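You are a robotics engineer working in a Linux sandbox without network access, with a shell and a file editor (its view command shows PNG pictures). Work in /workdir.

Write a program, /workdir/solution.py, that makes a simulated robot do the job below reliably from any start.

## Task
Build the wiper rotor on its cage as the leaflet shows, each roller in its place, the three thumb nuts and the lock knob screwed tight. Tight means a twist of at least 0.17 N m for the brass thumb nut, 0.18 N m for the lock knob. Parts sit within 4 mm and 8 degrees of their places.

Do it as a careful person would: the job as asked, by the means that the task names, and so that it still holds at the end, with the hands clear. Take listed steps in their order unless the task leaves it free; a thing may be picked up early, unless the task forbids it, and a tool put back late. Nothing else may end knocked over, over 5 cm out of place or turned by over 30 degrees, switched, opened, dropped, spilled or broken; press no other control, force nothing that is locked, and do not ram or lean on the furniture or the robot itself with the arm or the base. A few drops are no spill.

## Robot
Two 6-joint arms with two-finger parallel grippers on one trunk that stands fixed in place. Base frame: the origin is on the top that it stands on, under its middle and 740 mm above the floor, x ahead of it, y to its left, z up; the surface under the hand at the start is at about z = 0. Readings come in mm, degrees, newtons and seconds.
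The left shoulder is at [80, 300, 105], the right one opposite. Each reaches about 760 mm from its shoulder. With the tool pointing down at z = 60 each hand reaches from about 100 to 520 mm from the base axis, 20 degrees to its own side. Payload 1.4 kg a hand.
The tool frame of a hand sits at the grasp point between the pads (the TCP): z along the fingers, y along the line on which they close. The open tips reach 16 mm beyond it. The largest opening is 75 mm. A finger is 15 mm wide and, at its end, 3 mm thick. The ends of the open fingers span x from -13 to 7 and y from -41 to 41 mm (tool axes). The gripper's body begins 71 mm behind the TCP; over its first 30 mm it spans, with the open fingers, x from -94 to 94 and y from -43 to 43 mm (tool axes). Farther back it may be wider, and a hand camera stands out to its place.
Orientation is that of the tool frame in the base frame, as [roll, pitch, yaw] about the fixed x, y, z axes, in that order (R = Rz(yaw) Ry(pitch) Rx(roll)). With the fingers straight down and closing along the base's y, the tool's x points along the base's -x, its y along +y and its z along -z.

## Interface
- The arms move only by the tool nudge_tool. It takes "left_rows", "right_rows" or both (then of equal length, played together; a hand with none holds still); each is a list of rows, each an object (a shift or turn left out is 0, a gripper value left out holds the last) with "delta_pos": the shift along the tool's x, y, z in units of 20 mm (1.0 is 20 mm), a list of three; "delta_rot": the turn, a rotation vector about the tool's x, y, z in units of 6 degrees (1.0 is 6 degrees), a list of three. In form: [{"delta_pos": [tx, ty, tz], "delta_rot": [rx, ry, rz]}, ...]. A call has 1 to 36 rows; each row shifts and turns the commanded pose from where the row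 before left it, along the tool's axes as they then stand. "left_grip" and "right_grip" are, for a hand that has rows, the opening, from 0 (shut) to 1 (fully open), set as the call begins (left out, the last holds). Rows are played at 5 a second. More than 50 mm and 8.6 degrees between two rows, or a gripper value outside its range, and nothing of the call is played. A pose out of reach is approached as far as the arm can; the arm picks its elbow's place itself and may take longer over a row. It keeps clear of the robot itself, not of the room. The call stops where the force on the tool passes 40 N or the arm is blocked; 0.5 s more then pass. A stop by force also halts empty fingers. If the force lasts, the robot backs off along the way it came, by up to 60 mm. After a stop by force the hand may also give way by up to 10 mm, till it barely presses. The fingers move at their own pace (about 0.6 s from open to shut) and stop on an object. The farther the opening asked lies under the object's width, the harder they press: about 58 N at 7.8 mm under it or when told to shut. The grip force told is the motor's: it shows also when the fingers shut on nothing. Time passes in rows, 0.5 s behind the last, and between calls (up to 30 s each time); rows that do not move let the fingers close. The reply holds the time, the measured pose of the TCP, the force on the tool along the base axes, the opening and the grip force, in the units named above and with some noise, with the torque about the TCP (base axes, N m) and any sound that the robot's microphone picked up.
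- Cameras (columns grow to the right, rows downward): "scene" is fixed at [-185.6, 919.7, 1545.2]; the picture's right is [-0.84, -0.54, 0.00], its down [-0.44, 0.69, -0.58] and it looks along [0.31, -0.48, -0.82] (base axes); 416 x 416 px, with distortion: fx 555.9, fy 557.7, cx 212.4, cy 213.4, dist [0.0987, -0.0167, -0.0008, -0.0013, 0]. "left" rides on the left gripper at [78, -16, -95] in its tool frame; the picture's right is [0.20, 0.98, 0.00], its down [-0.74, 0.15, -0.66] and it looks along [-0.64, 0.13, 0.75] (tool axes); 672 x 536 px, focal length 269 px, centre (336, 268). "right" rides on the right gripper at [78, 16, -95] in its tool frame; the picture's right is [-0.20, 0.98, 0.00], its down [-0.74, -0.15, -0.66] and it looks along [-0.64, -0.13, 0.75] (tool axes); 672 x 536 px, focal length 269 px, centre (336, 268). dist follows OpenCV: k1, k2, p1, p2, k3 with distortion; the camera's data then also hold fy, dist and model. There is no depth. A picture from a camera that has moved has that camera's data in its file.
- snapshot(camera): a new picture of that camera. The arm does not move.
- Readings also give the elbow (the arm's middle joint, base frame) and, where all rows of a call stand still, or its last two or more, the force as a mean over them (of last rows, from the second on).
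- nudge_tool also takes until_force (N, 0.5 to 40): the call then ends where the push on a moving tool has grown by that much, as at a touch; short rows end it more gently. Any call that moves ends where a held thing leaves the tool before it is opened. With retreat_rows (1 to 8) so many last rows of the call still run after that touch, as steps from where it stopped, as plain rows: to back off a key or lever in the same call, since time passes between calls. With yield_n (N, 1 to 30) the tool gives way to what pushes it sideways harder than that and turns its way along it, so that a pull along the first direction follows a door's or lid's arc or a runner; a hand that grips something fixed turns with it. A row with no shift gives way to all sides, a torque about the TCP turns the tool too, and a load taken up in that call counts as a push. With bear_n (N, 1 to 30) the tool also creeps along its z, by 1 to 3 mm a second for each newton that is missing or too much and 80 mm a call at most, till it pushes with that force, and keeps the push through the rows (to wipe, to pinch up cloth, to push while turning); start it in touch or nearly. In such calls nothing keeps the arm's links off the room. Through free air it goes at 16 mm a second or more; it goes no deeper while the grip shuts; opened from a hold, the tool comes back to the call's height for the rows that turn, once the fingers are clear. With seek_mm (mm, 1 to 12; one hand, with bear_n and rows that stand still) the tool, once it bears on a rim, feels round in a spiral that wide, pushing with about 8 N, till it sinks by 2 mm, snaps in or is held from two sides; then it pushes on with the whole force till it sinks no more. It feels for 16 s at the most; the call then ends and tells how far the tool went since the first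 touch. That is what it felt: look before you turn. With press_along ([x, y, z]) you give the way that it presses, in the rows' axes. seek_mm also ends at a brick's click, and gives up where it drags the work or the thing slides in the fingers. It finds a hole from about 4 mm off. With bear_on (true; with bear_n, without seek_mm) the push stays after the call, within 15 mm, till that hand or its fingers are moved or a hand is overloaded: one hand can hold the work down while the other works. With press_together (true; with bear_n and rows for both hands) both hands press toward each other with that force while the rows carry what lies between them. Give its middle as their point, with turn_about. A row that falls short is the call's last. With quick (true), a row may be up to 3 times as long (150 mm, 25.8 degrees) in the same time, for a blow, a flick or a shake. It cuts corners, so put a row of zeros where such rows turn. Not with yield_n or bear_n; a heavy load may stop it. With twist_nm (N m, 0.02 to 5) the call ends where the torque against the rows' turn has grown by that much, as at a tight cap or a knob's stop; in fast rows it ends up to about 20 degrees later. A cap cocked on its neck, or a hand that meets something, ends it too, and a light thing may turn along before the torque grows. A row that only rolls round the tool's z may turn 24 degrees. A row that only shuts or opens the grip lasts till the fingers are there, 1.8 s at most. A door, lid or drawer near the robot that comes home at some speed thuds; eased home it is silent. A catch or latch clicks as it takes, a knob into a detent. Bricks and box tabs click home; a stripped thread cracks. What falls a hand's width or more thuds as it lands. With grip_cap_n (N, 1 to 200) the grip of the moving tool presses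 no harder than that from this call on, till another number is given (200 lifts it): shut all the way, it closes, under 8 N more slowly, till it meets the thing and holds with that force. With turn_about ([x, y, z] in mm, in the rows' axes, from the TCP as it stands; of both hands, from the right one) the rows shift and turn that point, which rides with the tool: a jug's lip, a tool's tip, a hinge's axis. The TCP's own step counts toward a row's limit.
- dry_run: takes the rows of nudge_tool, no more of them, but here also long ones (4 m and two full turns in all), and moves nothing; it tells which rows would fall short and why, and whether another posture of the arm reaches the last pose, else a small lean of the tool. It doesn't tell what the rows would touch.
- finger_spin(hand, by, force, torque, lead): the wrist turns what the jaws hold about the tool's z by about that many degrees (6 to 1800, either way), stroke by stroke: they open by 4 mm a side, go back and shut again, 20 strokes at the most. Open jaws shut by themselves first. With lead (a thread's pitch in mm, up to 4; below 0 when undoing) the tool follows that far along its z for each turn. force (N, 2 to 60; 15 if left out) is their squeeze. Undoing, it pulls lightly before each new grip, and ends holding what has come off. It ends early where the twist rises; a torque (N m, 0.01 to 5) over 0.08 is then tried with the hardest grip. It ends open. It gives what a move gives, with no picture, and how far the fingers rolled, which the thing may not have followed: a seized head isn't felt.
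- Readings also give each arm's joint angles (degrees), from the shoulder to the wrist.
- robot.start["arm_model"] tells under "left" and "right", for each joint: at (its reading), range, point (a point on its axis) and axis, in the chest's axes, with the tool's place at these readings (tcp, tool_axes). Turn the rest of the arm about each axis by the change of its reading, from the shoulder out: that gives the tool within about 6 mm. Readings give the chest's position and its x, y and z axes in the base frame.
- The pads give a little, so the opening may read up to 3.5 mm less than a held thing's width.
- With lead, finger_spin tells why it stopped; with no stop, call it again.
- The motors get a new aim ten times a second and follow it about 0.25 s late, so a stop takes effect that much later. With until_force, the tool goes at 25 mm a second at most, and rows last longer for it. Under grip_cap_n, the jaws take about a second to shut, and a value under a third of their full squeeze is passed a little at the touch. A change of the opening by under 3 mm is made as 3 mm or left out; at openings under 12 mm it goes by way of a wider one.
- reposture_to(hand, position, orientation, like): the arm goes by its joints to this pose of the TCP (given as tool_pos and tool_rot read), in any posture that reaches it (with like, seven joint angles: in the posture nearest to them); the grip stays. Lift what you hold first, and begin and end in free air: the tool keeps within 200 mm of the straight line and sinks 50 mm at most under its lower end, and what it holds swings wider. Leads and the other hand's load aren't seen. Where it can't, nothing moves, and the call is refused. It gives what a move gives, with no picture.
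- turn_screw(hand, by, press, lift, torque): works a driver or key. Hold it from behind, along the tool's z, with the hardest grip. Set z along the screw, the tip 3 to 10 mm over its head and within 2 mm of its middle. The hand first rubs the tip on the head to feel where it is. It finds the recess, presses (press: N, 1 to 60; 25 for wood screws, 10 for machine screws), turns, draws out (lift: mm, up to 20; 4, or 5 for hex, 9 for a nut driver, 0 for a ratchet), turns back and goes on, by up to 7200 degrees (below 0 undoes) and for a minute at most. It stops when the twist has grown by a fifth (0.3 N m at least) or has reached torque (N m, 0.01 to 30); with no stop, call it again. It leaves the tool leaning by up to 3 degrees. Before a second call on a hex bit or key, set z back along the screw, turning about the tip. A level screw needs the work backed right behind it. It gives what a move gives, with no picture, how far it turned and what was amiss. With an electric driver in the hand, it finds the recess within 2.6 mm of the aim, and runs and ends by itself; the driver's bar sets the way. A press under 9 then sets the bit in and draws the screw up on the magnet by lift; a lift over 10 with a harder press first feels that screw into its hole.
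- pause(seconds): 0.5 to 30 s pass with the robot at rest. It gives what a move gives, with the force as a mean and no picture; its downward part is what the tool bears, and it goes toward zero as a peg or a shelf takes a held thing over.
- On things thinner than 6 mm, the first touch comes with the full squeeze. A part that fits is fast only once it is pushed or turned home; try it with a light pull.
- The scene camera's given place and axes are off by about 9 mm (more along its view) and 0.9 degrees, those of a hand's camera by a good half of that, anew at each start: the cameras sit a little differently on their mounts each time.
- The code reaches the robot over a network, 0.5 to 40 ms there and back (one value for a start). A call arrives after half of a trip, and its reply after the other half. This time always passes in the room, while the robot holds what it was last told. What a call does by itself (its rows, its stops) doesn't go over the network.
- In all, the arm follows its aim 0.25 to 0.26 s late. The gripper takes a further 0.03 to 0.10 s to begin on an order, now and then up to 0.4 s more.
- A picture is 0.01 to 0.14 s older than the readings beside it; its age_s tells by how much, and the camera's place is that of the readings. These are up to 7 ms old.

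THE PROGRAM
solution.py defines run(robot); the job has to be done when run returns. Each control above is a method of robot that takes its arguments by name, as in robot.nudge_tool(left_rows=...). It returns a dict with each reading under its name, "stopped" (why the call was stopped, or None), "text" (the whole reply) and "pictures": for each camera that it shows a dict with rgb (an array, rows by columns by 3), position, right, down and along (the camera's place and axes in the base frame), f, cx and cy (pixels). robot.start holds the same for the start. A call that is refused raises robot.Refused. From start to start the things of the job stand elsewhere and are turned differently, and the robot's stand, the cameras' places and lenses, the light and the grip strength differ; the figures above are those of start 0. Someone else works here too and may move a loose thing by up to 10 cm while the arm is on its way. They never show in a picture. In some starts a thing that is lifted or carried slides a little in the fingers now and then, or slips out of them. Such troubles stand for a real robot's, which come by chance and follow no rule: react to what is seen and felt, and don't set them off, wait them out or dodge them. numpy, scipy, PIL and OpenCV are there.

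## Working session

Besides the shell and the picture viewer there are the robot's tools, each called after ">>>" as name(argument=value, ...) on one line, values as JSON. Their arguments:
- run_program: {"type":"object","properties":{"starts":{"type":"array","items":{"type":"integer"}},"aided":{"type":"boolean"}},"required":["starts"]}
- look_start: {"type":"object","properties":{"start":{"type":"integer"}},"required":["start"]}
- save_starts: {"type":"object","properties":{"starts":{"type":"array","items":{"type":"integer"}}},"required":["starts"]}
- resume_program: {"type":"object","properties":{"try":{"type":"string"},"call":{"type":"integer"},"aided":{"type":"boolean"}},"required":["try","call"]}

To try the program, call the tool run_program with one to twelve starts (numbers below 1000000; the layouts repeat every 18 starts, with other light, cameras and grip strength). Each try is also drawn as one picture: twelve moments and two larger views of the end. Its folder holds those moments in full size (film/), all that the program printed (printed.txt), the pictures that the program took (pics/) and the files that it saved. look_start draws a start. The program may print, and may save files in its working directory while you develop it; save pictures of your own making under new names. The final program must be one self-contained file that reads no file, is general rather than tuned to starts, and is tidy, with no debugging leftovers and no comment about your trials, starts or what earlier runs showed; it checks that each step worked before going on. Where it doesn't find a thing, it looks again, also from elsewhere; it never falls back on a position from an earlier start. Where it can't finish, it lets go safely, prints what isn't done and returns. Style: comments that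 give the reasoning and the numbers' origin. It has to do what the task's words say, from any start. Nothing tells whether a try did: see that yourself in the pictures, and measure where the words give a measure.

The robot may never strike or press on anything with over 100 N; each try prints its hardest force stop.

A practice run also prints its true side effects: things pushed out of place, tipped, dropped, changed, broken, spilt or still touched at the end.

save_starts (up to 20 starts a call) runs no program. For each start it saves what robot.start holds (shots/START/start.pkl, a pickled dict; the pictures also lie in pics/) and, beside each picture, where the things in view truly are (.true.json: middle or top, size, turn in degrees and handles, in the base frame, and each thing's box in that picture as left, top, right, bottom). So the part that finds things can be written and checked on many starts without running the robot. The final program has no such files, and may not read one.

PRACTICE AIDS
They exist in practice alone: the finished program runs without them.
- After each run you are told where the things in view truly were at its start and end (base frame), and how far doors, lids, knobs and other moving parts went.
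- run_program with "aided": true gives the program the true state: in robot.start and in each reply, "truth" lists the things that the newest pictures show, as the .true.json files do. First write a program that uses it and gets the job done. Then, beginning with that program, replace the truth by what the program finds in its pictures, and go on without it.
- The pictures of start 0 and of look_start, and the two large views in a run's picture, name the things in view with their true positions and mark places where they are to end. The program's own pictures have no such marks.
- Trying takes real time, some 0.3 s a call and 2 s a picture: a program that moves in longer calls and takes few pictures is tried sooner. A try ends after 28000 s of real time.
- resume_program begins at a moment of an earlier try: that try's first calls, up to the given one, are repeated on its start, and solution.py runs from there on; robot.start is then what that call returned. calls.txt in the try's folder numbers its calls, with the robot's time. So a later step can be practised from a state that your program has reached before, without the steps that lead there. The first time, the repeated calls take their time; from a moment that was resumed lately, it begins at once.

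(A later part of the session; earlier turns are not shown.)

```bash
cd /workdir && ls && wc -l src/*.py *.py && cat src/a_head.py src/b_arm.py
```

```text
build.py
dev.py
exp.py
fake.py
hooks.py
lib0.py
old
pics
plan_all.py
runs
shots
show.py
solution.py
src
start0
state.py
t1.py
v
    89 src/a_head.py
   108 src/b_arm.py
   283 src/c_see.py
   116 src/d_models.py
   271 src/e_move.py
   104 src/f_calib.py
   102 src/g_survey.py
   177 src/h_find.py
   145 src/i_plan.py
   156 src/j_bench.py
   260 src/k_work.py
     5 build.py
   144 dev.py
    46 exp.py
    20 fake.py
    45 hooks.py
    86 lib0.py
    22 plan_all.py
     9 show.py
  1712 solution.py
     2 state.py
    22 t1.py
  3924 total
"""Builds the wiper rotor on its cage.

All lengths are in mm and all angles in degrees.  The "world" frame is that of
the jig: its origin lies on the table under the middle of the cage, x points to
the green dot and z up.  Poses are 4 x 4 matrices.
"""
import math
import re

import cv2
import numpy as np
from scipy import ndimage
from scipy.spatial import ConvexHull, cKDTree


class Failed(Exception):
    """A step did not work; the text says which."""


# ---------------------------------------------------------------- geometry

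X, Y, Z = np.eye(3)


def unit(v):
    return v / (np.linalg.norm(v, axis=-1, keepdims=True) + 1e-12)


def rmat(rotation_vector):
    return cv2.Rodrigues(np.radians(np.asarray(rotation_vector, float)))[0]


def rvec(matrix):
    return np.degrees(cv2.Rodrigues(np.ascontiguousarray(matrix[:3, :3]))[0].ravel())


def pose(at=(0, 0, 0), turn=None):
    T = np.eye(4)
    T[:3, 3] = at
    if turn is not None:
        T[:3, :3] = turn
    return T


def inv(T):
    return pose(-T[:3, :3].T @ T[:3, 3], T[:3, :3].T)


def apply(T, points):
    return np.asarray(points, float) @ T[:3, :3].T + T[:3, 3]


def shifted(T, by):
    return pose(T[:3, 3] + by, T[:3, :3])


def twisted(T, twist, about=None):
    """T turned by twist[3:] about a point (its own origin if none is given), then shifted by twist[:3]."""
    about = T[:3, 3] if about is None else about
    R = rmat(twist[3:])
    return pose(about + R @ (T[:3, 3] - about) + twist[:3], R @ T[:3, :3])


def between(A, B):
    """The twist that takes pose A to pose B."""
    return np.r_[B[:3, 3] - A[:3, 3], rvec(B[:3, :3] @ A[:3, :3].T)]


def angle(a, b):
    return math.degrees(math.acos(np.clip(unit(a) @ unit(b), -1, 1)))


def heading(v):
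    return math.degrees(math.atan2(v[1], v[0]))


def wrap(a, period=360):
    return (a + period / 2) % period - period / 2


def polar(radius, bearing, z=0.0):
    return np.array([radius * math.cos(math.radians(bearing)), radius * math.sin(math.radians(bearing)), z])


def tool_turn(bearing, pitch, roll=0.0):
    """Fingers down, then leant by pitch so that they point toward the bearing; the camera hangs behind."""
    return rmat(Z * bearing) @ rmat(-Y * pitch) @ rmat(Z * roll) @ np.diag([-1.0, 1.0, -1.0])


# ---------------------------------------------------------------- the arms

# Joint ranges and link lengths are those of robot.start["arm_model"].  Of its seven readings the
# third is a dummy that stays at 0; it is left out here.
LOW = np.array([-148.0, -88, 2, -88, 2, -118])
HIGH = np.array([173.0, 118, 175, 88, 178, 118])
UPPER_ARM, FOREARM, WRIST = 264.0, np.array([245.0, 0, 60]), 74.0
HAND = np.array([166.3, 0, -44])  # wrist centre to TCP, along and across the last axis
TO_TOOL = rmat(Y * 90)

# Where an arm truly is differs from its readings by: the place of its foot (6 numbers), a zero
# error of each joint (6), a sag of each joint under gravity (6, degrees per N m) and the place
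# of its camera on the hand (6).  These are fitted to pictures, from the following means and spreads.
FOOT, ZERO, SAG, MOUNT = slice(0, 6), slice(6, 12), slice(12, 18), slice(18, 24)
ERROR_MEAN = np.r_[np.zeros(12), 0, 0.03, 0.06, 0.4, 1.0, 0.5, np.zeros(6)]
ERROR_SPREAD = np.array([60, 60, 8, 0.7, 0.7, 4, 0.01, 2.5, 2.5, 2.5, 2.5, 2.5,
                         0.01, 0.02, 0.03, 0.1, 0.3, 0.5, 4, 4, 4, 0.5, 0.5, 0.5])


class Arm:
    """The geometry of one arm: as the robot reckons it (base frame) and as it truly is (world frame)."""

    def __init__(self, side, mount):
        self.side = side  # 1 left, -1 right
        self.shoulder = np.array([60, 300.0 * side, 105])
        self.told_mount = mount
        self.errors = ERROR_MEAN.copy()
        self.placement = np.eye(4)  # base frame to world, roughly; the FOOT errors refine it

    def chain(self, q):
        """The joints' places, their axes and the tool's pose, in the base frame."""
        s = self.side
        R1 = rmat(Z * -s * q[0])
        R2 = R1 @ rmat(Y * q[1])
        R3 = R1 @ rmat(Y * (q[1] + q[2] - 90))
        R4 = R1 @ rmat(Y * (q[1] + q[2] + q[3] - 90))
        R5 = R4 @ rmat(Z * s * (q[4] - 90))
        R6 = R5 @ rmat(X * -s * q[5])
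        places = np.cumsum([self.shoulder, 20 * R1[:, 0], UPPER_ARM * R2[:, 2], R3 @ FOREARM,
                            WRIST * R4[:, 0], np.zeros(3)], axis=0)
        axes = np.array([-s * Z, R1[:, 1], R1[:, 1], R1[:, 1], s * R4[:, 2], -s * R5[:, 0]])
        return places, axes, pose(places[5] + R6 @ HAND, R6 @ TO_TOOL)

    def read_pose(self, q):
        return self.chain(q)[2]

    def read_joints(self, T):
        """The joint angles for a tool pose in the base frame (elbow up), or None where it is too far."""
        R6 = T[:3, :3] @ TO_TOOL.T
        w = T[:3, 3] - R6 @ HAND - self.shoulder
        swing = heading(w)
        M = rmat(Z * -swing) @ R6
        dip = math.atan2(-M[2, 0], M[0, 0])
        out = math.hypot(w[0], w[1]) - 20 - WRIST * math.cos(dip)
        up = w[2] + WRIST * math.sin(dip)
        a, b, c = UPPER_ARM, np.linalg.norm(FOREARM), math.hypot(out, up)
        if not abs(a - b) < c < a + b:
            return None
        q2 = 90 - math.degrees(math.atan2(up, out) + math.acos((a * a + c * c - b * b) / (2 * a * c)))
        q3 = 180 - math.degrees(math.acos((a * a + b * b - c * c) / (2 * a * b)) - math.atan2(FOREARM[2], FOREARM[0]))
        s = self.side
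        return np.array([-s * swing, q2, q3, math.degrees(dip) - q2 - q3 + 90,
                         90 + s * math.degrees(math.asin(np.clip(M[1, 0], -1, 1))),
                         -s * math.degrees(math.atan2(-M[1, 2], M[1, 1]))])

    def gravity(self, q):
        """The torque of gravity on each joint, N m.  The masses are rough; the SAG numbers scale them."""
        p, axes, T = self.chain(q)
        middles = np.array([(p[1] + p[2]) / 2, (p[2] + p[3]) / 2, (p[3] + p[4]) / 2, p[4], apply(T, [-40, 0, -90])])
        weights = 9.81e-3 * np.array([1.2, 1.0, 0.45, 0.4, 0.7])
        levers = np.array([weights[first:] @ (middles[first:] - p[j]) for j, first in enumerate((0, 0, 1, 2, 3, 4))])
        return axes[:, 1] * levers[:, 0] - axes[:, 0] * levers[:, 1]

    def foot(self, errors=None):
        e = self.errors if errors is None else errors
        return twisted(self.placement, e[FOOT], apply(self.placement, self.shoulder))

    def true_joints(self, q, errors=None):
        e = self.errors if errors is None else errors
        return q + e[ZERO] + e[SAG] * self.gravity(q)

    def tool(self, q, errors=None):
        """Where the tool truly is, in the world, when the joints read q."""
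        return self.foot(errors) @ self.read_pose(self.true_joints(q, errors))

    def mount(self, errors=None):
        return twisted(self.told_mount, (self.errors if errors is None else errors)[MOUNT])

    def camera(self, q, errors=None):
        return self.tool(q, errors) @ self.mount(errors)

    def solve(self, T, margin=2.0):
        """The readings at which the tool truly has the world pose T; None if that is too near a limit."""
        wanted = self.read_joints(inv(self.foot()) @ T)
        if wanted is None:
            return None
        q = wanted - self.errors[ZERO]
        for _ in range(2):
            q = q + wanted - self.true_joints(q)
        # Below 32 degrees the elbow is so straight that small steps of the tool need large ones of it.
        return q if room(q) >= margin and q[2] > 32 else None


def room(q):
    """How far the joints are from their nearest limit."""
    return min((q - LOW).min(), (HIGH - q).min())
```

```bash
cd /workdir && cat src/d_models.py src/e_move.py
```

```text
# ---------------------------------------------------------------- what the gripper, the jig and the parts look like

# All sizes that the task does not give were measured in the hand cameras' pictures.


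def box(x, y, z):
    return np.array([[a, b, c] for a in x for b in y for c in z], float)


def finger_shape(sign):
    """Three straight pieces of one finger's outline, in the tool frame with y counted from its pad."""
    ends = np.array([[(6.76, 2.95, 11.4), (6.56, 6.6, -8.4)], [(6.65, 8.8, -16), (7.55, 19.85, -45)],
                     [(-11.5, -0.2, 7), (-52.7, 2.2, -37.8)]]) * [1, sign, 1]
    return Shape(edges=[segment(a, b, 12) for a, b in ends], fillers=[drum(0.5, -71, -70)])


FINGER_TIP = np.vstack([box((7, -4), (0, 2.6), (16,)), box((7, -30), (0, 7.5), (-12,))])
FINGER_ROOT = np.vstack([FINGER_TIP[4:], box((9, -74), (3, 26), (-57, -82)), box((-90,), (3, 26), (-62, -82))])
CARRIAGE = box((12, -94), (-46, 46), (-68, -96))


def gripper_outline(gap):
    """The gripper as convex pieces, each given by its corners."""
    return [(piece + Y * gap / 2) * [1, sign, 1] for piece in (FINGER_TIP, FINGER_ROOT) for sign in (1, -1)] + [CARRIAGE]


def faces(corners):
    """The planes that bound a convex body: rows of a normal and an offset."""
    return np.unique(np.round(ConvexHull(corners).equations, 4), axis=0)


class Gripper:
    """A gripper as something that hides things.  It counts 1 mm bigger, since its own edges are not wanted."""

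    def __init__(self, T, gap):
        self.T, self.pieces = T, [faces(corners) - [0, 0, 0, 1] for corners in gripper_outline(gap)]

    def ball(self):
        return apply(self.T, [-30, 0, -50]), 100

    def hides(self, points, eye):
        back, hidden = inv(self.T), np.zeros(len(points), bool)
        for planes in self.pieces:
            a, b = (apply(back, p) @ planes[:, :3].T + planes[:, 3] for p in (points, eye))
            crossing = a / (a - b + 1e-9)
            hidden |= np.where(a > b, crossing, 0).max(axis=1) < np.where(a < b, crossing, 1).min(axis=1)
        return hidden


# The jig, measured in pictures from many sides.  Its rods are named by the dots at their feet.
RODS = {"green": polar(40, 0), "red": polar(40, 120), "yellow": polar(40, -120)}
DOTS = {"green": np.array([62.8, 0.8, 10]), "red": np.array([-30.75, 55, 10]), "yellow": np.array([-30.8, -53.2, 10])}
CAGE_TOP, SPIDER_SEAT, ROD_SHOULDER, ROD_TOP = 18.0, 156.8, 157.5, 175.0
ROD_DRUMS = [d for at in RODS.values() for d in (drum(4, CAGE_TOP, ROD_SHOULDER, at=at), drum(3, ROD_SHOULDER, ROD_TOP, at=at))]
PLATE_EDGES = [polygon([(-79.8, -84.9), (74.4, -84.9), (74.4, 84.9), (-79.8, 84.9)], 10, 7),
               polygon([(-77.4, -42.8), (-66.1, -42.8), (-66.1, 42.8), (-77.4, 42.8)], 10, 5),
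               circle(49.9, CAGE_TOP), circle(28.9, CAGE_TOP)] + [circle(9, 10, at) for at in DOTS.values()]
PLATE_FILLERS = [drum(49.9, 10, CAGE_TOP, 28.9)] + [drum(9, 10, 19, at=polar(52, b)) for b in (60, 180, 300)]
PLATE = Thing("jig", Shape(edges=PLATE_EDGES, fillers=PLATE_FILLERS + ROD_DRUMS), np.eye(4))
ROD_TIPS = Thing("jig", Shape([drum(r, bottom, top, at=at) for at in RODS.values()
                               for r, bottom, top in ((4, 120, ROD_SHOULDER), (3, ROD_SHOULDER, ROD_TOP))]), np.eye(4))
JIG = Thing("jig", Shape(ROD_DRUMS, PLATE_EDGES, PLATE_FILLERS), np.eye(4))


def hexagon(radius, z):
    return polygon([polar(radius, b)[:2] for b in range(0, 360, 60)], z, 1.7)


def spider_shape():
    edges, fillers = [hexagon(6.35, 60.5)], [drum(5.5, 41.6, 60.5)]
    edges += [segment(polar(6.35, b, 41.6), polar(6.35, b, 60.5), 4) for b in range(0, 360, 60)]
    for b in (0, 120, 240):
        one_arm = [circle(3.25, 6, (40, 0), 10)]
        for z in (0, 6):
            one_arm += [segment(polar(16.5, 60 * side, z), [41, 10.05 * side, z], 8) for side in (1, -1)]
            one_arm += [np.roll(circle(10.1, z, (40, 0), 20), 5, axis=0)[:10]]
        edges.append(np.vstack(one_arm) @ np.kron(np.eye(2), rmat(Z * b)).T)
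        fillers += [drum(10.1, 0, 6, 3.25, polar(40, b))] + [drum(13.6 - r / 10, 0, 6, at=polar(r, b)) for r in (5, 11, 17, 22, 26)]
    return Shape([drum(9, 6, 28.2), drum(6.75, 28.2, 41.6), drum(2.9, 60.5, 72.2)], edges, fillers)


class Kind:
    """A sort of part.  Its frame has its origin in the middle of its underside, as it is to be mounted.

    Its colour shows best at the height "face".  It is gripped across "width", with the fingertips down at
    the height "reach".  It looks the same after a turn by "period" about its axis (0: after any turn), and
    "either_way" if it may also be upside down.
    """

    def __init__(self, name, count, colour, shape, face, width, reach, period=0, either_way=False):
        self.name, self.count, self.colour, self.shape, self.face = name, count, colour, shape, face
        self.width, self.reach, self.period, self.either_way = width, reach, period, either_way
        solids = shape.solids
        self.height = solids[:, 4].max()
        self.radius = (np.hypot(solids[:, 0], solids[:, 1]) + solids[:, 2]).max()
        self.size = max(self.radius, min(self.height, 45))

    def at(self, T):
        return Thing(self, self.shape, T)


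def roller(name, colour, height):
    return Kind(name + " roller", 4, colour, Shape([drum(10, 0, height, 4.5)]), height, 20, max(4, height - 24), either_way=True)


LONG, MEDIUM, SHORT = roller("long", "white", 42), roller("medium", "brown", 32), roller("short", "black", 22)
RING = Kind("guide ring", 1, "tan", Shape([drum(50, 0, 8, 30)], [circle(4.7, 8, at, 12) for at in RODS.values()]),
            8, 20, 3, period=120, either_way=True)
SPIDER = Kind("drive spider", 1, "steel", spider_shape(), 6, 18, 10, period=120)
NUT = Kind("thumb nut", 3, "brass", Shape([drum(11, 4.5, 13.8, 3.3), drum(6.5, 0, 4.5, 3.3)]), 13.8, 22, 3.5)
DISC = Kind("spreader disc", 1, "steel", Shape([drum(28.2, 0, 2.2), drum(11.6, 4, 13, 7.2)], [], [drum(11.6, 0, 4, 7.2)]), 2.2, 23, 6)
COUPLING = Kind("hex coupling", 1, "blue", Shape([drum(14.1, 0, 20.2)], [hexagon(6.7, 20.2)]), 20.2, 24.2, 4, period=60, either_way=True)
KNOB = Kind("lock knob", 1, "black", Shape([drum(15.1, 5, 13.2), drum(8, 0, 5)], [circle(13.1, 15.8)], [drum(13.1, 13.2, 15.8)]), 13.2, 30, 3.5)
KINDS = [LONG, MEDIUM, SHORT, RING, SPIDER, NUT, DISC, COUPLING, KNOB]


# ---------------------------------------------------------------- keeping clear of things


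def surface(thing, spacing=5.0):
    """Points all over a thing, in the world."""
    rings = []
    for x, y, radius, bottom, top, bore in thing.shape.solids:
        levels = np.linspace(bottom, top, int((top - bottom) / spacing) + 2)
        lids = [(r, z) for r in np.arange(bore, radius - 2, spacing) for z in (bottom, top)]
        for r, z in [(radius, z) for z in levels] + lids:
            rings.append(circle(r, z, (x, y), max(6, int(2 * np.pi * r / spacing)))[:, :3])
    return apply(thing.T, np.vstack(rings))


def limb_balls(arm, q):
    """The arm behind the gripper as a row of balls: their middles in the world and their radii."""
    places, axes, T = arm.chain(arm.true_joints(q))
    limbs = [(places[0] - Z * 90, places[0], 50), (places[1], places[2], 45), (places[2], places[3], 45),
             (places[3], places[4], 42), (places[4], places[4] + 55 * arm.side * axes[4], 35),
             (places[4], apply(T, [-44, 0, -110]), 34),
             (apply(T, [-15, 0, -125]), apply(T @ arm.told_mount, [0, 0, -25]), 12)]
    middles = [np.linspace(a, b, int(np.linalg.norm(b - a) / (0.6 * r)) + 2) for a, b, r in limbs]
    return apply(arm.foot(), np.vstack(middles)), np.repeat([r for _, _, r in limbs], [len(m) for m in middles])


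CAMERA_BOX = box((-16, 16), (-16, 16), (2, -36))  # in the camera's frame
TIP_FACES, ROOT_FACES, CARRIAGE_FACES, CAMERA_FACES = map(faces, (FINGER_TIP, FINGER_ROOT, CARRIAGE, CAMERA_BOX))


def outside(planes, points):
    """How far the nearest point is from a convex body, at the least."""
    return (points @ planes[:, :3].T + planes[:, 3]).max(axis=1).min(initial=99.0)


def from_own_arm(arm, q, gap):
    """How far gripper and camera stay outside the room that the robot keeps free round the arm's own foot and upper arm."""
    places, _, T = arm.chain(q)
    corners = np.vstack(gripper_outline(gap)[2:] + [box((-94, -40), (0,), (-68, -96)), apply(arm.told_mount, CAMERA_BOX)])
    points, least = apply(T, corners), 99.0
    for a, b, radius in ((places[0] * [1, 1, 0], places[0], 65), (places[1], places[2], 43)):
        share = np.clip((points - a) @ (b - a) / ((b - a) @ (b - a)), 0, 1)
        least = min(least, np.linalg.norm(points - a - share[:, None] * (b - a), axis=1).min() - radius)
    return least


class Obstacles:
    """Points on everything that a hand has to keep clear of."""

    def __init__(self, points):
        self.points = np.vstack(points)
        self.tree = cKDTree(self.points)

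    def from_gripper(self, arm, T, gap):
        """The least distance of gripper and camera from things; for all but the fingertips also from the table."""
        near = self.points[self.tree.query_ball_point(apply(T, [0, 0, -60]), 170)]
        local = apply(inv(T), near)
        folded = np.c_[local[:, 0], abs(local[:, 1]) - gap / 2, local[:, 2]]
        camera = T @ arm.told_mount
        return min(outside(TIP_FACES, folded), outside(ROOT_FACES, folded), outside(CARRIAGE_FACES, local),
                   outside(CAMERA_FACES, apply(inv(camera), near)),
                   apply(camera, CAMERA_BOX)[:, 2].min(), apply(T, np.vstack(gripper_outline(gap)[2:]))[:, 2].min())

    def from_limbs(self, arm, q):
        middles, radii = limb_balls(arm, q)
        moving = slice(8, None)  # the first balls are the arm's foot and shoulder
        return min((self.tree.query(middles[moving], distance_upper_bound=150)[0] - radii[moving]).min(),
                   (middles[moving, 2] - radii[moving]).min())

    def from_arm(self, arm, q, gap):
        return min(self.from_gripper(arm, arm.tool(q), gap), self.from_limbs(arm, q), from_own_arm(arm, q, gap))

    def clearance(self, arm, q, gap, load=None):
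        """The least distance of the arm, and of a load given by points in the tool frame, from things and table."""
        T = arm.tool(q)
        least = min(self.from_arm(arm, q, gap), apply(T, [0, 0, 16])[2])
        if load is not None:
            load = apply(T, load)
            least = min(least, self.tree.query(load, distance_upper_bound=60)[0].min(), load[:, 2].min())
        return least


# ---------------------------------------------------------------- moving a hand

# Shoulder, elbow and wrist angles that carry the hand about 250 and 370 mm above the table.
HIGH_POSTURES = np.array([[-5.0, 80, 85], [-20, 80, 70]])
# A joint's turn by one degree moves the hand by about so many mm.
LEVER = np.array([7.0, 7, 6, 4.5, 3.5, 2.5])


def span(q0, q1):
    return float(np.linalg.norm((q1 - q0) * LEVER))


def eased(count):
    """Shares of a way that begin and end slowly, so that the trailing arm neither cuts corners nor swings."""
    rows = np.arange(count)
    pace = np.minimum(np.minimum(rows, rows[::-1]) * 0.4 + 0.25, 1)
    return np.cumsum(pace) / pace.sum()


class Hand:
    def __init__(self, robot, name):
        self.robot, self.name = robot, name
        start = robot.start
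        picture = start["pictures"][name]
        camera = pose(picture["position"], np.array([picture["right"], picture["down"], picture["along"]]).T)
        self.arm = Arm(1 if name == "left" else -1, inv(self.told_pose(start)) @ camera)
        self.note(start)
        # Rows go on from the last commanded pose, which no reading gives; "aim" keeps track of it.
        self.aim = self.q.copy()
        self.lag = np.zeros(6)  # by how much the aim has to lead the readings
        self.opening = self.gap
        self.held = None  # a Thing whose pose is in the tool frame
        self.refused = []  # postures that the robot would not go to, being too near its own body

    def told_pose(self, reply):
        roll, pitch, yaw = reply[self.name + "_tool_rot"]
        return pose(reply[self.name + "_tool_pos"], rmat(Z * yaw) @ rmat(Y * pitch) @ rmat(X * roll))

    def note(self, reply):
        self.reply = reply
        # The tool's pose is read to 0.1 mm, which is finer than the joints' own readings of 0.1 degrees.
        self.q = self.arm.read_joints(self.told_pose(reply))
        if self.q is None:
            self.q = np.delete(np.array(reply[self.name + "_joint angles"], float), 2)
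        self.gap = reply[self.name + "_finger_gap"]
        self.force = np.array(reply.get(self.name + "_mean force", reply[self.name + "_contact_force"]), float)
        self.torque = np.array(reply[self.name + "_ft_torque"], float)

    @property
    def tool(self):
        return self.arm.tool(self.q)

    @property
    def goal(self):
        """The world pose that the tool was last sent to."""
        return self.arm.tool(self.aim - self.lag)

    def look(self):
        picture = self.robot.snapshot(camera=self.name)["pictures"][self.name]
        return View(self.arm, self.q, self.gap, picture)

    def play(self, goals, opening=None, **options):
        """Sends the hand through joint readings, one a row.  Returns why it ended early, or None."""
        if opening is not None:
            self.opening = opening
            options[self.name + "_grip"] = float(np.clip(opening / 75, 0, 1))
        for first in range(0, len(goals), 36):
            aims = [self.aim] + [q + self.lag for q in goals[first:first + 36]]
            poses = [self.arm.read_pose(q) for q in aims]
            steps = [inv(a) @ b for a, b in zip(poses, poses[1:])]
            rows = [{"delta_pos": (s[:3, 3] / 20).tolist(), "delta_rot": (rvec(s) / 6).tolist()} for s in steps]
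            self.note(self.robot.nudge_tool(**{self.name + "_rows": rows}, **options))
            self.aim = aims[-1]
            short = re.search(r".*(out of reach|short by).*", self.reply["text"])
            why = self.reply["stopped"] or (short and short.group(0))
            if short:
                self.refused.append(goals[-1])
            if why:
                # The command is left about where the tool got to on its way.
                way = np.vstack([np.linspace(a, b, 20) for a, b in zip(aims, aims[1:])])
                self.aim = self.q if "the measured one" in why else min(way, key=lambda q: span(q, self.q))
                return why
        return None

    def still(self, rows):
        return [self.aim - self.lag] * rows

    def move(self, goals, opening=None):
        why = self.play(goals, opening)
        if why:
            raise Failed(f"the {self.name} arm was stopped: {why}")

    def grip(self, opening):
        self.move(self.still(4), opening)

    def joint_rows(self, q0, q1):
        for count in range(int(span(q0, q1) / 80) + 2, 400):
            goals = [q0 + share * (q1 - q0) for share in eased(count)]
            poses = [self.arm.read_pose(q) for q in [q0] + goals]
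            steps = np.array([between(a, b) for a, b in zip(poses, poses[1:])])
            # A row may have 50 mm and 8.6 degrees.
            if np.linalg.norm(steps[:, :3], axis=1).max() < 48 and np.linalg.norm(steps[:, 3:], axis=1).max() < 8.4:
                return goals

    def line_rows(self, T, step):
        """Readings along the straight line to the world pose T; None if the arm cannot follow it."""
        start = self.goal
        twist = between(start, T)
        count = int(max(np.linalg.norm(twist[:3]) / step, np.linalg.norm(twist[3:]) / 4)) + 1
        goals = [self.arm.solve(twisted(start, twist * (i + 1) / count), 0.3) for i in range(count)]
        return None if any(q is None for q in goals) else goals

    def line(self, T, step=12.0):
        goals = self.line_rows(T, step)
        if goals is None:
            raise Failed(f"the {self.name} arm cannot follow a straight line from here")
        self.move(goals)

    def posture(self, T):
        q = self.arm.solve(T, 0.3)
        if q is None:
            raise Failed(f"the {self.name} arm cannot reach far enough")
        return q

    def route(self, target, obstacles, margin=25.0):
        """The corners of a short way in joint space that keeps the margin, save near its two ends."""
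        start, gap = self.aim - self.lag, max(self.gap, self.opening)
        load = None if self.held is None else surface(self.held, 8)
        ends = [(q, obstacles.clearance(self.arm, q, gap, load)) for q in (start, target)]
        known = {}

        def free(a, b):
            def allowed(q):
                needed = min([margin] + [clear - 1.5 + 0.12 * span(q, end) for end, clear in ends])
                return obstacles.clearance(self.arm, q, gap, load) >= needed
            key = a.tobytes() + b.tobytes()
            if key not in known:
                way = np.linspace(a, b, int(span(a, b) / 20) + 2)[1:]
                known[key] = all(map(allowed, way[2::5])) and all(map(allowed, way))
            return known[key]

        def raised(share, height, posture):
            q = start + share * (target - start)
            q[1:4] += height * (posture - q[1:4])
            return q

        lifts = [(0.2, HIGH_POSTURES[0])] + [(height, posture) for posture in HIGH_POSTURES for height in (0.4, 0.7, 1)]
        ways = [[]] + [[raised(share, *lift)] for share in np.linspace(0, 1, 5) for lift in lifts]
        ways += [[raised(a, *first), raised(1 - b, *second)] for a in (0, 0.2) for b in (0, 0.2)
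                 for first in lifts for second in lifts]
        ways.sort(key=lambda way: sum(map(span, [start] + way, way + [target])))
        # Where none of these will do, ways by chance may: over one corner, or out, up, over and in again.
        chance = np.random.default_rng(0)
        detours = [[raised(chance.random(), *lifts[i]) + chance.normal(0, 100 / LEVER)] for i in chance.integers(0, 7, 200)]
        detours += [[start + chance.normal(0, 40 / LEVER), raised(0.1, *lifts[i]), raised(0.9, *lifts[i]),
                     target + chance.normal(0, 40 / LEVER)] for i in chance.integers(1, 7, 300)]
        for way in ways + detours:
            if all(room(q) > 1 and q[2] > 32 for q in way) and all(map(free, [start] + way, way + [target])):
                return way + [target]
        return None

    def travel(self, target, obstacles, opening=None):
        corners = self.route(target, obstacles)
        if corners is None:
            raise Failed(f"there is no free way for the {self.name} arm")
        starts = [self.aim - self.lag] + corners
        return self.settle(target, [q for a, b in zip(starts, corners) for q in self.joint_rows(a, b)], opening)

    def approach_rows(self, q):
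        """A last small swing into q that is the same each time, so that friction and play always lie alike.

        Shoulder, elbow and wrist pitch turn as they do when the hand goes down, which is what comes next.
        """
        lower = self.arm.solve(shifted(self.arm.tool(q), -Z * 3), -5)
        sense = np.ones(6) if lower is None else np.where(lower < q, -1.0, 1.0)
        sense[[0, 4, 5]] = 1
        back = q - sense * np.minimum([0.9, 0.7, 0.9, 0.9, 1.0, 1.0], np.maximum(np.where(sense > 0, q - LOW, HIGH - q) - 0.5, 0))
        return sense, [back, back] + [back + share * (q - back) for share in (0.4, 0.7, 0.9, 1, 1)]

    def settle(self, q, rows=(), opening=None):
        """Plays the rows, then swings into q.  Returns the twist by which the tool missed it."""
        sense, swing = self.approach_rows(q)
        # Coming in like that, each joint stays about a third of a degree short of its command.
        self.lag = 0.33 * sense
        self.move(list(rows) + swing, opening)
        # What is left over is mostly a drift of the command; booking it so takes it out of the next move.
        self.aim = self.q + self.lag
        return between(self.tool, self.arm.tool(q))
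```

```bash
cd /workdir && cat src/i_plan.py src/j_bench.py
```

```text
# ---------------------------------------------------------------- the steps, and the ways to do them


class Step:
    """A part's place ("seat"), and the heights of the tip and of the ledges on which it may catch on its way there."""

    def __init__(self, kind, where, seat, ledges):
        self.kind, self.seat, self.entry = kind, seat, ledges[0]
        self.name = f"the {kind.name} {where}"
        self.bottom = seat[2, 3]
        self.ledges = [z for z in ledges if z > self.bottom + 3]
        # A nut or knob drops over the plain lead-in of its stud and then rests on the thread.
        self.rest = self.entry - LEAD_IN if kind in (NUT, KNOB) else self.bottom

    def at_height(self, z, turn=0.0):
        return shifted(self.seat, Z * (z - self.bottom)) @ pose(turn=rmat(Z * turn))


LEAD_IN = 5.5
# The leaflet's pictures 2, 3, 5 and 6: each rod's rollers from the bottom up.  The ring (picture 4) lies halfway.
ROLLERS = {"red": (LONG, SHORT, MEDIUM, MEDIUM), "green": (MEDIUM, MEDIUM, SHORT, LONG), "yellow": (SHORT, LONG, LONG, SHORT)}


def leaflet_steps():
    """The leaflet's pictures 2 to 11."""
    steps, tops, rod = [], dict.fromkeys(RODS, CAGE_TOP), (ROD_TOP, ROD_SHOULDER)
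    for layer in range(4):
        if layer == 2:
            steps.append(Step(RING, "on the rods", pose(Z * tops["red"]), rod))
            tops = {name: z + RING.height for name, z in tops.items()}
        for name, kinds in ROLLERS.items():
            steps.append(Step(kinds[layer], f"in layer {layer + 1} of the {name} rod", pose(RODS[name] + Z * tops[name]), rod))
            tops[name] += kinds[layer].height
    steps.append(Step(SPIDER, "on the rods", pose(Z * SPIDER_SEAT), (ROD_TOP,)))
    steps += [Step(NUT, f"on the {name} rod", pose(at + Z * (SPIDER_SEAT + 6)), (ROD_TOP,)) for name, at in RODS.items()]
    shaft = SPIDER_SEAT + np.array([SPIDER.height, 60.5, 41.6])
    return steps + [Step(kind, "on the shaft", pose(Z * (SPIDER_SEAT + z)), shaft) for kind, z in ((DISC, 28.2), (COUPLING, 41.6), (KNOB, 61.8))]


def turns_of(kind):
    """The turns about its axis after which a part is as good as before."""
    return range(0, 360, kind.period or 15)


# The last 16 mm of a finger's pad, a wedge, in the tool frame.
PAD = np.array([[x, 0, z] for z in range(17) for x in range(-20, 8) if x >= -4 - 0.93 * (16 - z)], float)


def grip_at(at, turn):
    """The tool's pose in which the pads' lowest corner is as high as a point, and their lowest 9 mm centre on it."""
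    pad = PAD @ turn.T
    lowest = pad[:, 2].min()
    return pose(at - np.r_[pad[pad[:, 2] < lowest + 9, :2].mean(axis=0), lowest], turn)


def grips_on(kind, pitch):
    """The poses of the tool, in a part's frame, in which it can hold that part with the fingers leant by pitch."""
    if kind is RING:
        # Across its wall, between two holes, so that the fingers go down between the rods.
        spots = [(polar(40, b + aside), b + aside + way) for b in (60, 180, 300) for aside in (0, -18, 18) for way in (90, -90)]
    else:
        # The coupling is drawn round but is 24 mm across one way and 28 the other, in step with its hexagon.
        spots = [(np.zeros(3), b) for b in range(0, 360, 60 if kind is COUPLING else 15)]
    return [grip_at(at + Z * kind.reach, tool_turn(bearing, pitch)) for at, bearing in spots]


def opening_for(kind):
    return kind.width + 13


def release_for(kind):
    return kind.width + 7


def hover_for(kind):
    """How far above its grip the hand waits and looks: with the fingertips clear of the part's top."""
    return max(35, kind.height - kind.reach + 12)


def comfort(q):
    """Less near a joint's limit, with a straight elbow or with a wrist that is bent far aside."""
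    return min(room(q), 10) / 2 - max(55 - q[2], 0) / 4 - abs(q[4] - 90) / 12


def rate_column(hand, T, heights, gap, obstacles, least=3.0):
    """How good it is to move the tool straight up and down through these heights above T; None if it can't be done."""
    postures = []
    for height in heights:
        postures.append(hand.arm.solve(shifted(T, Z * height)))
        if postures[-1] is None or any(span(postures[-1], q) < 50 for q in hand.refused):
            return None
    clear = 20.0
    for q in postures:
        clear = min(clear, obstacles.from_arm(hand.arm, q, gap))
        if clear < least:
            return None
    return min(map(comfort, postures)) - 40 / clear


def rate_on_table(hand, kind, T, obstacles):
    """How good a tool pose is for taking a part from the table or setting it down."""
    return rate_column(hand, T, (0, hover_for(kind) / 2, hover_for(kind)), opening_for(kind), obstacles)


def pick_options(hand, part, pitch, obstacles):
    """The grips with which a hand can take a part, each with its rating."""
    rated = [(rate_on_table(hand, part.kind, part.T @ grip, obstacles), grip) for grip in grips_on(part.kind, pitch)]
    return [(rating, grip) for rating, grip in rated if rating is not None]


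ABOVE = 20.0  # a part comes in so far above the tip that it has to go over


def lowest_height(hand, grip, step, turn, obstacles):
    """How far down its rod the hand can take a part before the gripper or the arm comes near anything."""
    lowest = step.entry
    for z in np.linspace(step.entry, step.rest, int((step.entry - step.rest) / 7) + 2):
        q = hand.arm.solve(step.at_height(z, turn) @ grip)
        if q is None or obstacles.from_arm(hand.arm, q, release_for(step.kind)) < 3:
            break
        lowest = z
    return lowest


def place_option(hand, grip, step, obstacles):
    """The best turn of the part for this step, with its rating, or None.  The less it has to slide by itself the better."""
    heights = (ABOVE, 0, max(step.rest, step.ledges[-1] - 10) - step.entry)
    rated = [(rate_column(hand, step.at_height(step.entry, turn) @ grip, heights, release_for(step.kind), obstacles), turn)
             for turn in turns_of(step.kind)]
    best = sorted(pair for pair in rated if pair[0] is not None)[-5:]
    return max([(rating - (lowest_height(hand, grip, step, turn, obstacles) - step.rest) / 15, turn) for rating, turn in best],
               default=None)


def looking_postures(arm, target):
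    """Postures in which the camera looks down at a point from 20 or 30 cm, with the fingers out of the way."""
    for bearing in range(-180, 180, 15):
        for distance, elevation, pitch in ((190, 30, 38), (200, 45, 22), (260, 50, 20), (280, 35, 35), (330, 65, 5)):
            eye = target - distance * polar(math.cos(math.radians(elevation)), bearing, -math.sin(math.radians(elevation)))
            turn = tool_turn(bearing, pitch)
            q = arm.solve(pose(eye - turn @ arm.told_mount[:3, 3], turn), 4)
            if q is not None:
                yield q


# ---------------------------------------------------------------- the bench: what lies where


class Bench:
    """The two hands and what is known of the things on the table."""

    def __init__(self, robot):
        self.hands = [Hand(robot, "left"), Hand(robot, "right")]
        self.base, self.fixed, self.loose, self.mounted = None, [], [], []

    def other(self, hand):
        return self.hands[hand is self.hands[0]]

    def things(self):
        return [JIG] + self.mounted + self.loose

    def missing(self):
        """The kinds of the parts whose place is not known."""
        known = [part.kind for part in self.loose + self.mounted + [hand.held for hand in self.hands if hand.held]]
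        return [kind for kind in KINDS for _ in range(kind.count - known.count(kind))]

    def obstacles(self, hand, without=None, planning=False):
        """All that the hand has to avoid, but for one part.  In planning, the other arm counts as parked."""
        other = self.other(hand)
        points = self.fixed + [surface(part, 3.5) for part in self.loose + self.mounted if part is not without]
        return Obstacles(points + [arm_points(other.arm, PARKED if planning else other.q, other.gap)])

    def table(self):
        return Patch(apply(self.base, [-150, -780, 0]), apply(self.base, [780, 780, 0]))

    def survey(self):
        """Calibrates both arms and finds the parts."""
        for hand in self.hands:
            raise_hand(hand)
        for hand in self.hands:
            hand.travel(PARKED, first_obstacles(hand, self.other(hand)))
        views = [view for hand in self.hands for view in look_round(hand, self.other(hand))]
        self.base = base_frame(self.hands)
        self.loose = find_parts(self.missing(), views, self.table(), [])
        if self.missing():
            for hand in self.hands:
                obstacles = first_obstacles(hand, self.other(hand))
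                views += [go_and_look(hand, q, obstacles, 0) for q in sweep(SURVEY_SWINGS[:0:-1] - 14)]
                hand.travel(PARKED, obstacles)
            self.loose += find_parts(self.missing(), views, self.table(), self.loose)
        self.fixed = fixed_points(views, self.table(), self.base, self.loose)

    def park(self, hand):
        if span(hand.q, PARKED) > 30:
            hand.travel(PARKED, self.obstacles(hand))

    def go(self, hand, q, opening=None, without=None):
        """Takes a hand to a posture, with the other one parked."""
        self.park(self.other(hand))
        hand.travel(q, self.obstacles(hand, without), opening)

    def views_of(self, target, first):
        """Pictures of a point from ever new sides: with the first hand, then with the other."""
        for hand in (first, self.other(first)):
            obstacles = self.obstacles(hand, planning=True)
            postures, used = list(looking_postures(hand.arm, target)), []
            for q in sorted(postures, key=lambda q: span(q, hand.q)):
                sight = target - hand.arm.camera(q)[:3, 3]
                if len(used) < 3 and all(angle(sight, old) > 30 for old in used) and obstacles.clearance(hand.arm, q, hand.gap) > 22:
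                    used.append(sight)
                    self.go(hand, q)
                    yield hand.look()

    def find_in(self, views, patch):
        """Notes the missing parts that show in the views.  Returns whether all are known now."""
        self.loose += find_parts(self.missing(), views, patch, self.loose + self.mounted)
        return not self.missing()

    def search(self, hand, near, views=()):
        """Looks for missing parts: round the place where they were last, then all over the table."""
        views, patch = list(views), Patch(near - 200, near + 200)
        if views and self.find_in(views, patch):
            return
        for view in self.views_of(near * [1, 1, 0], hand):
            views.append(view)
            if self.find_in(views, patch):
                return
        for hand in (hand, self.other(hand)):
            for q in sweep(SURVEY_SWINGS):
                self.go(hand, q, 0)
                views.append(hand.look())
            if self.find_in(views, self.table()):
                return


def anchor(view, things):
    """Finds a picture's slack by the edges of the jig, so that it shows the rods just where they are."""
    index = np.arange(6)
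    for reach in (6, 4, 3, 2):
        equations = Equations(6)
        equations.expect(index, -view.slack, 2 * SLACK)
        for thing in (PLATE, ROD_TIPS):
            match = Match(view, thing, reach, things)
            equations.add_edges(index, -match.rows(view.eye), match)
        view.update(view.slack + equations.solve())


# How far a part may sit from where it was thought to be in the fingers (tool axes): they centre it between
# them, but it can slide along the pads and swivel about the line between them.
IN_HAND = np.array([1.2, 0.3, 1.2, 1, 2, 1])


def fit_held(view, part, around, spread, reaches):
    """Fits a part that the camera's own hand holds.  Returns the share of its edges that then show."""
    guess, index = part.T, np.arange(6)
    hiders = around + [Gripper(view.tool, view.gap)]
    to_tool = np.kron(np.eye(2), view.tool[:3, :3].T)
    for reach in reaches:
        equations = Equations(6)
        equations.add(index, to_tool, to_tool @ between(part.T, guess), np.asarray(spread, float) ** -2)
        match = Match(view, part, reach, hiders, masked=False)
        equations.add_edges(index, match.rows(part.at), match)
        part.T = twisted(part.T, equations.solve())
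    return match.agreement() / max(len(match.offset), 1)


def gauge(bench, hand):
    """Measures where the held part is relative to the jig.

    Its pose in the hand is then set so that the readings give that relation, which also takes up what the
    arm's calibration misses just here.
    """
    view, around = hand.look(), [JIG] + bench.mounted
    anchor(view, around + [hand.held.kind.at(view.tool @ hand.held.T)])
    part = hand.held.kind.at(view.tool @ hand.held.T)
    share = fit_held(view, part, around, IN_HAND, (6, 5, 4, 3, 2, 2))
    LOG_("gauge", share, between(view.tool @ hand.held.T, part.T), view.slack)
    hand.held.T = inv(hand.tool) @ part.T


def seen_on_rod(bench, hand, step):
    """The step's part as it shows on its rod or shaft, at whatever height; None if it is not there."""
    kind, around = step.kind, [JIG] + bench.mounted
    for count, view in enumerate(bench.views_of(step.at_height(step.rest + kind.height / 2)[:3, 3], hand)):
        anchor(view, around + [kind.at(step.at_height(step.rest))])
        scored = []
        for z in np.r_[step.rest, step.bottom:step.entry + 2:2.5]:
            part = kind.at(step.at_height(z))
            share, edges = fit(part, [view], [0.3, 0.3, 1.5, 1, 1, 1], (3, 2, 2), around)
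            scored.append((share * (0.4 + 0.6 * colour_share(part, [view])) * (edges > 20), part))
            if scored[0][0] > 0.7:
                break
        score, part = max(scored, key=lambda pair: pair[0])
        LOG_("seen", score, part.at[2] - step.rest, scored[0][0])
        if score > 0.5:
            return part
        if count == 2:
            break
    return None
```

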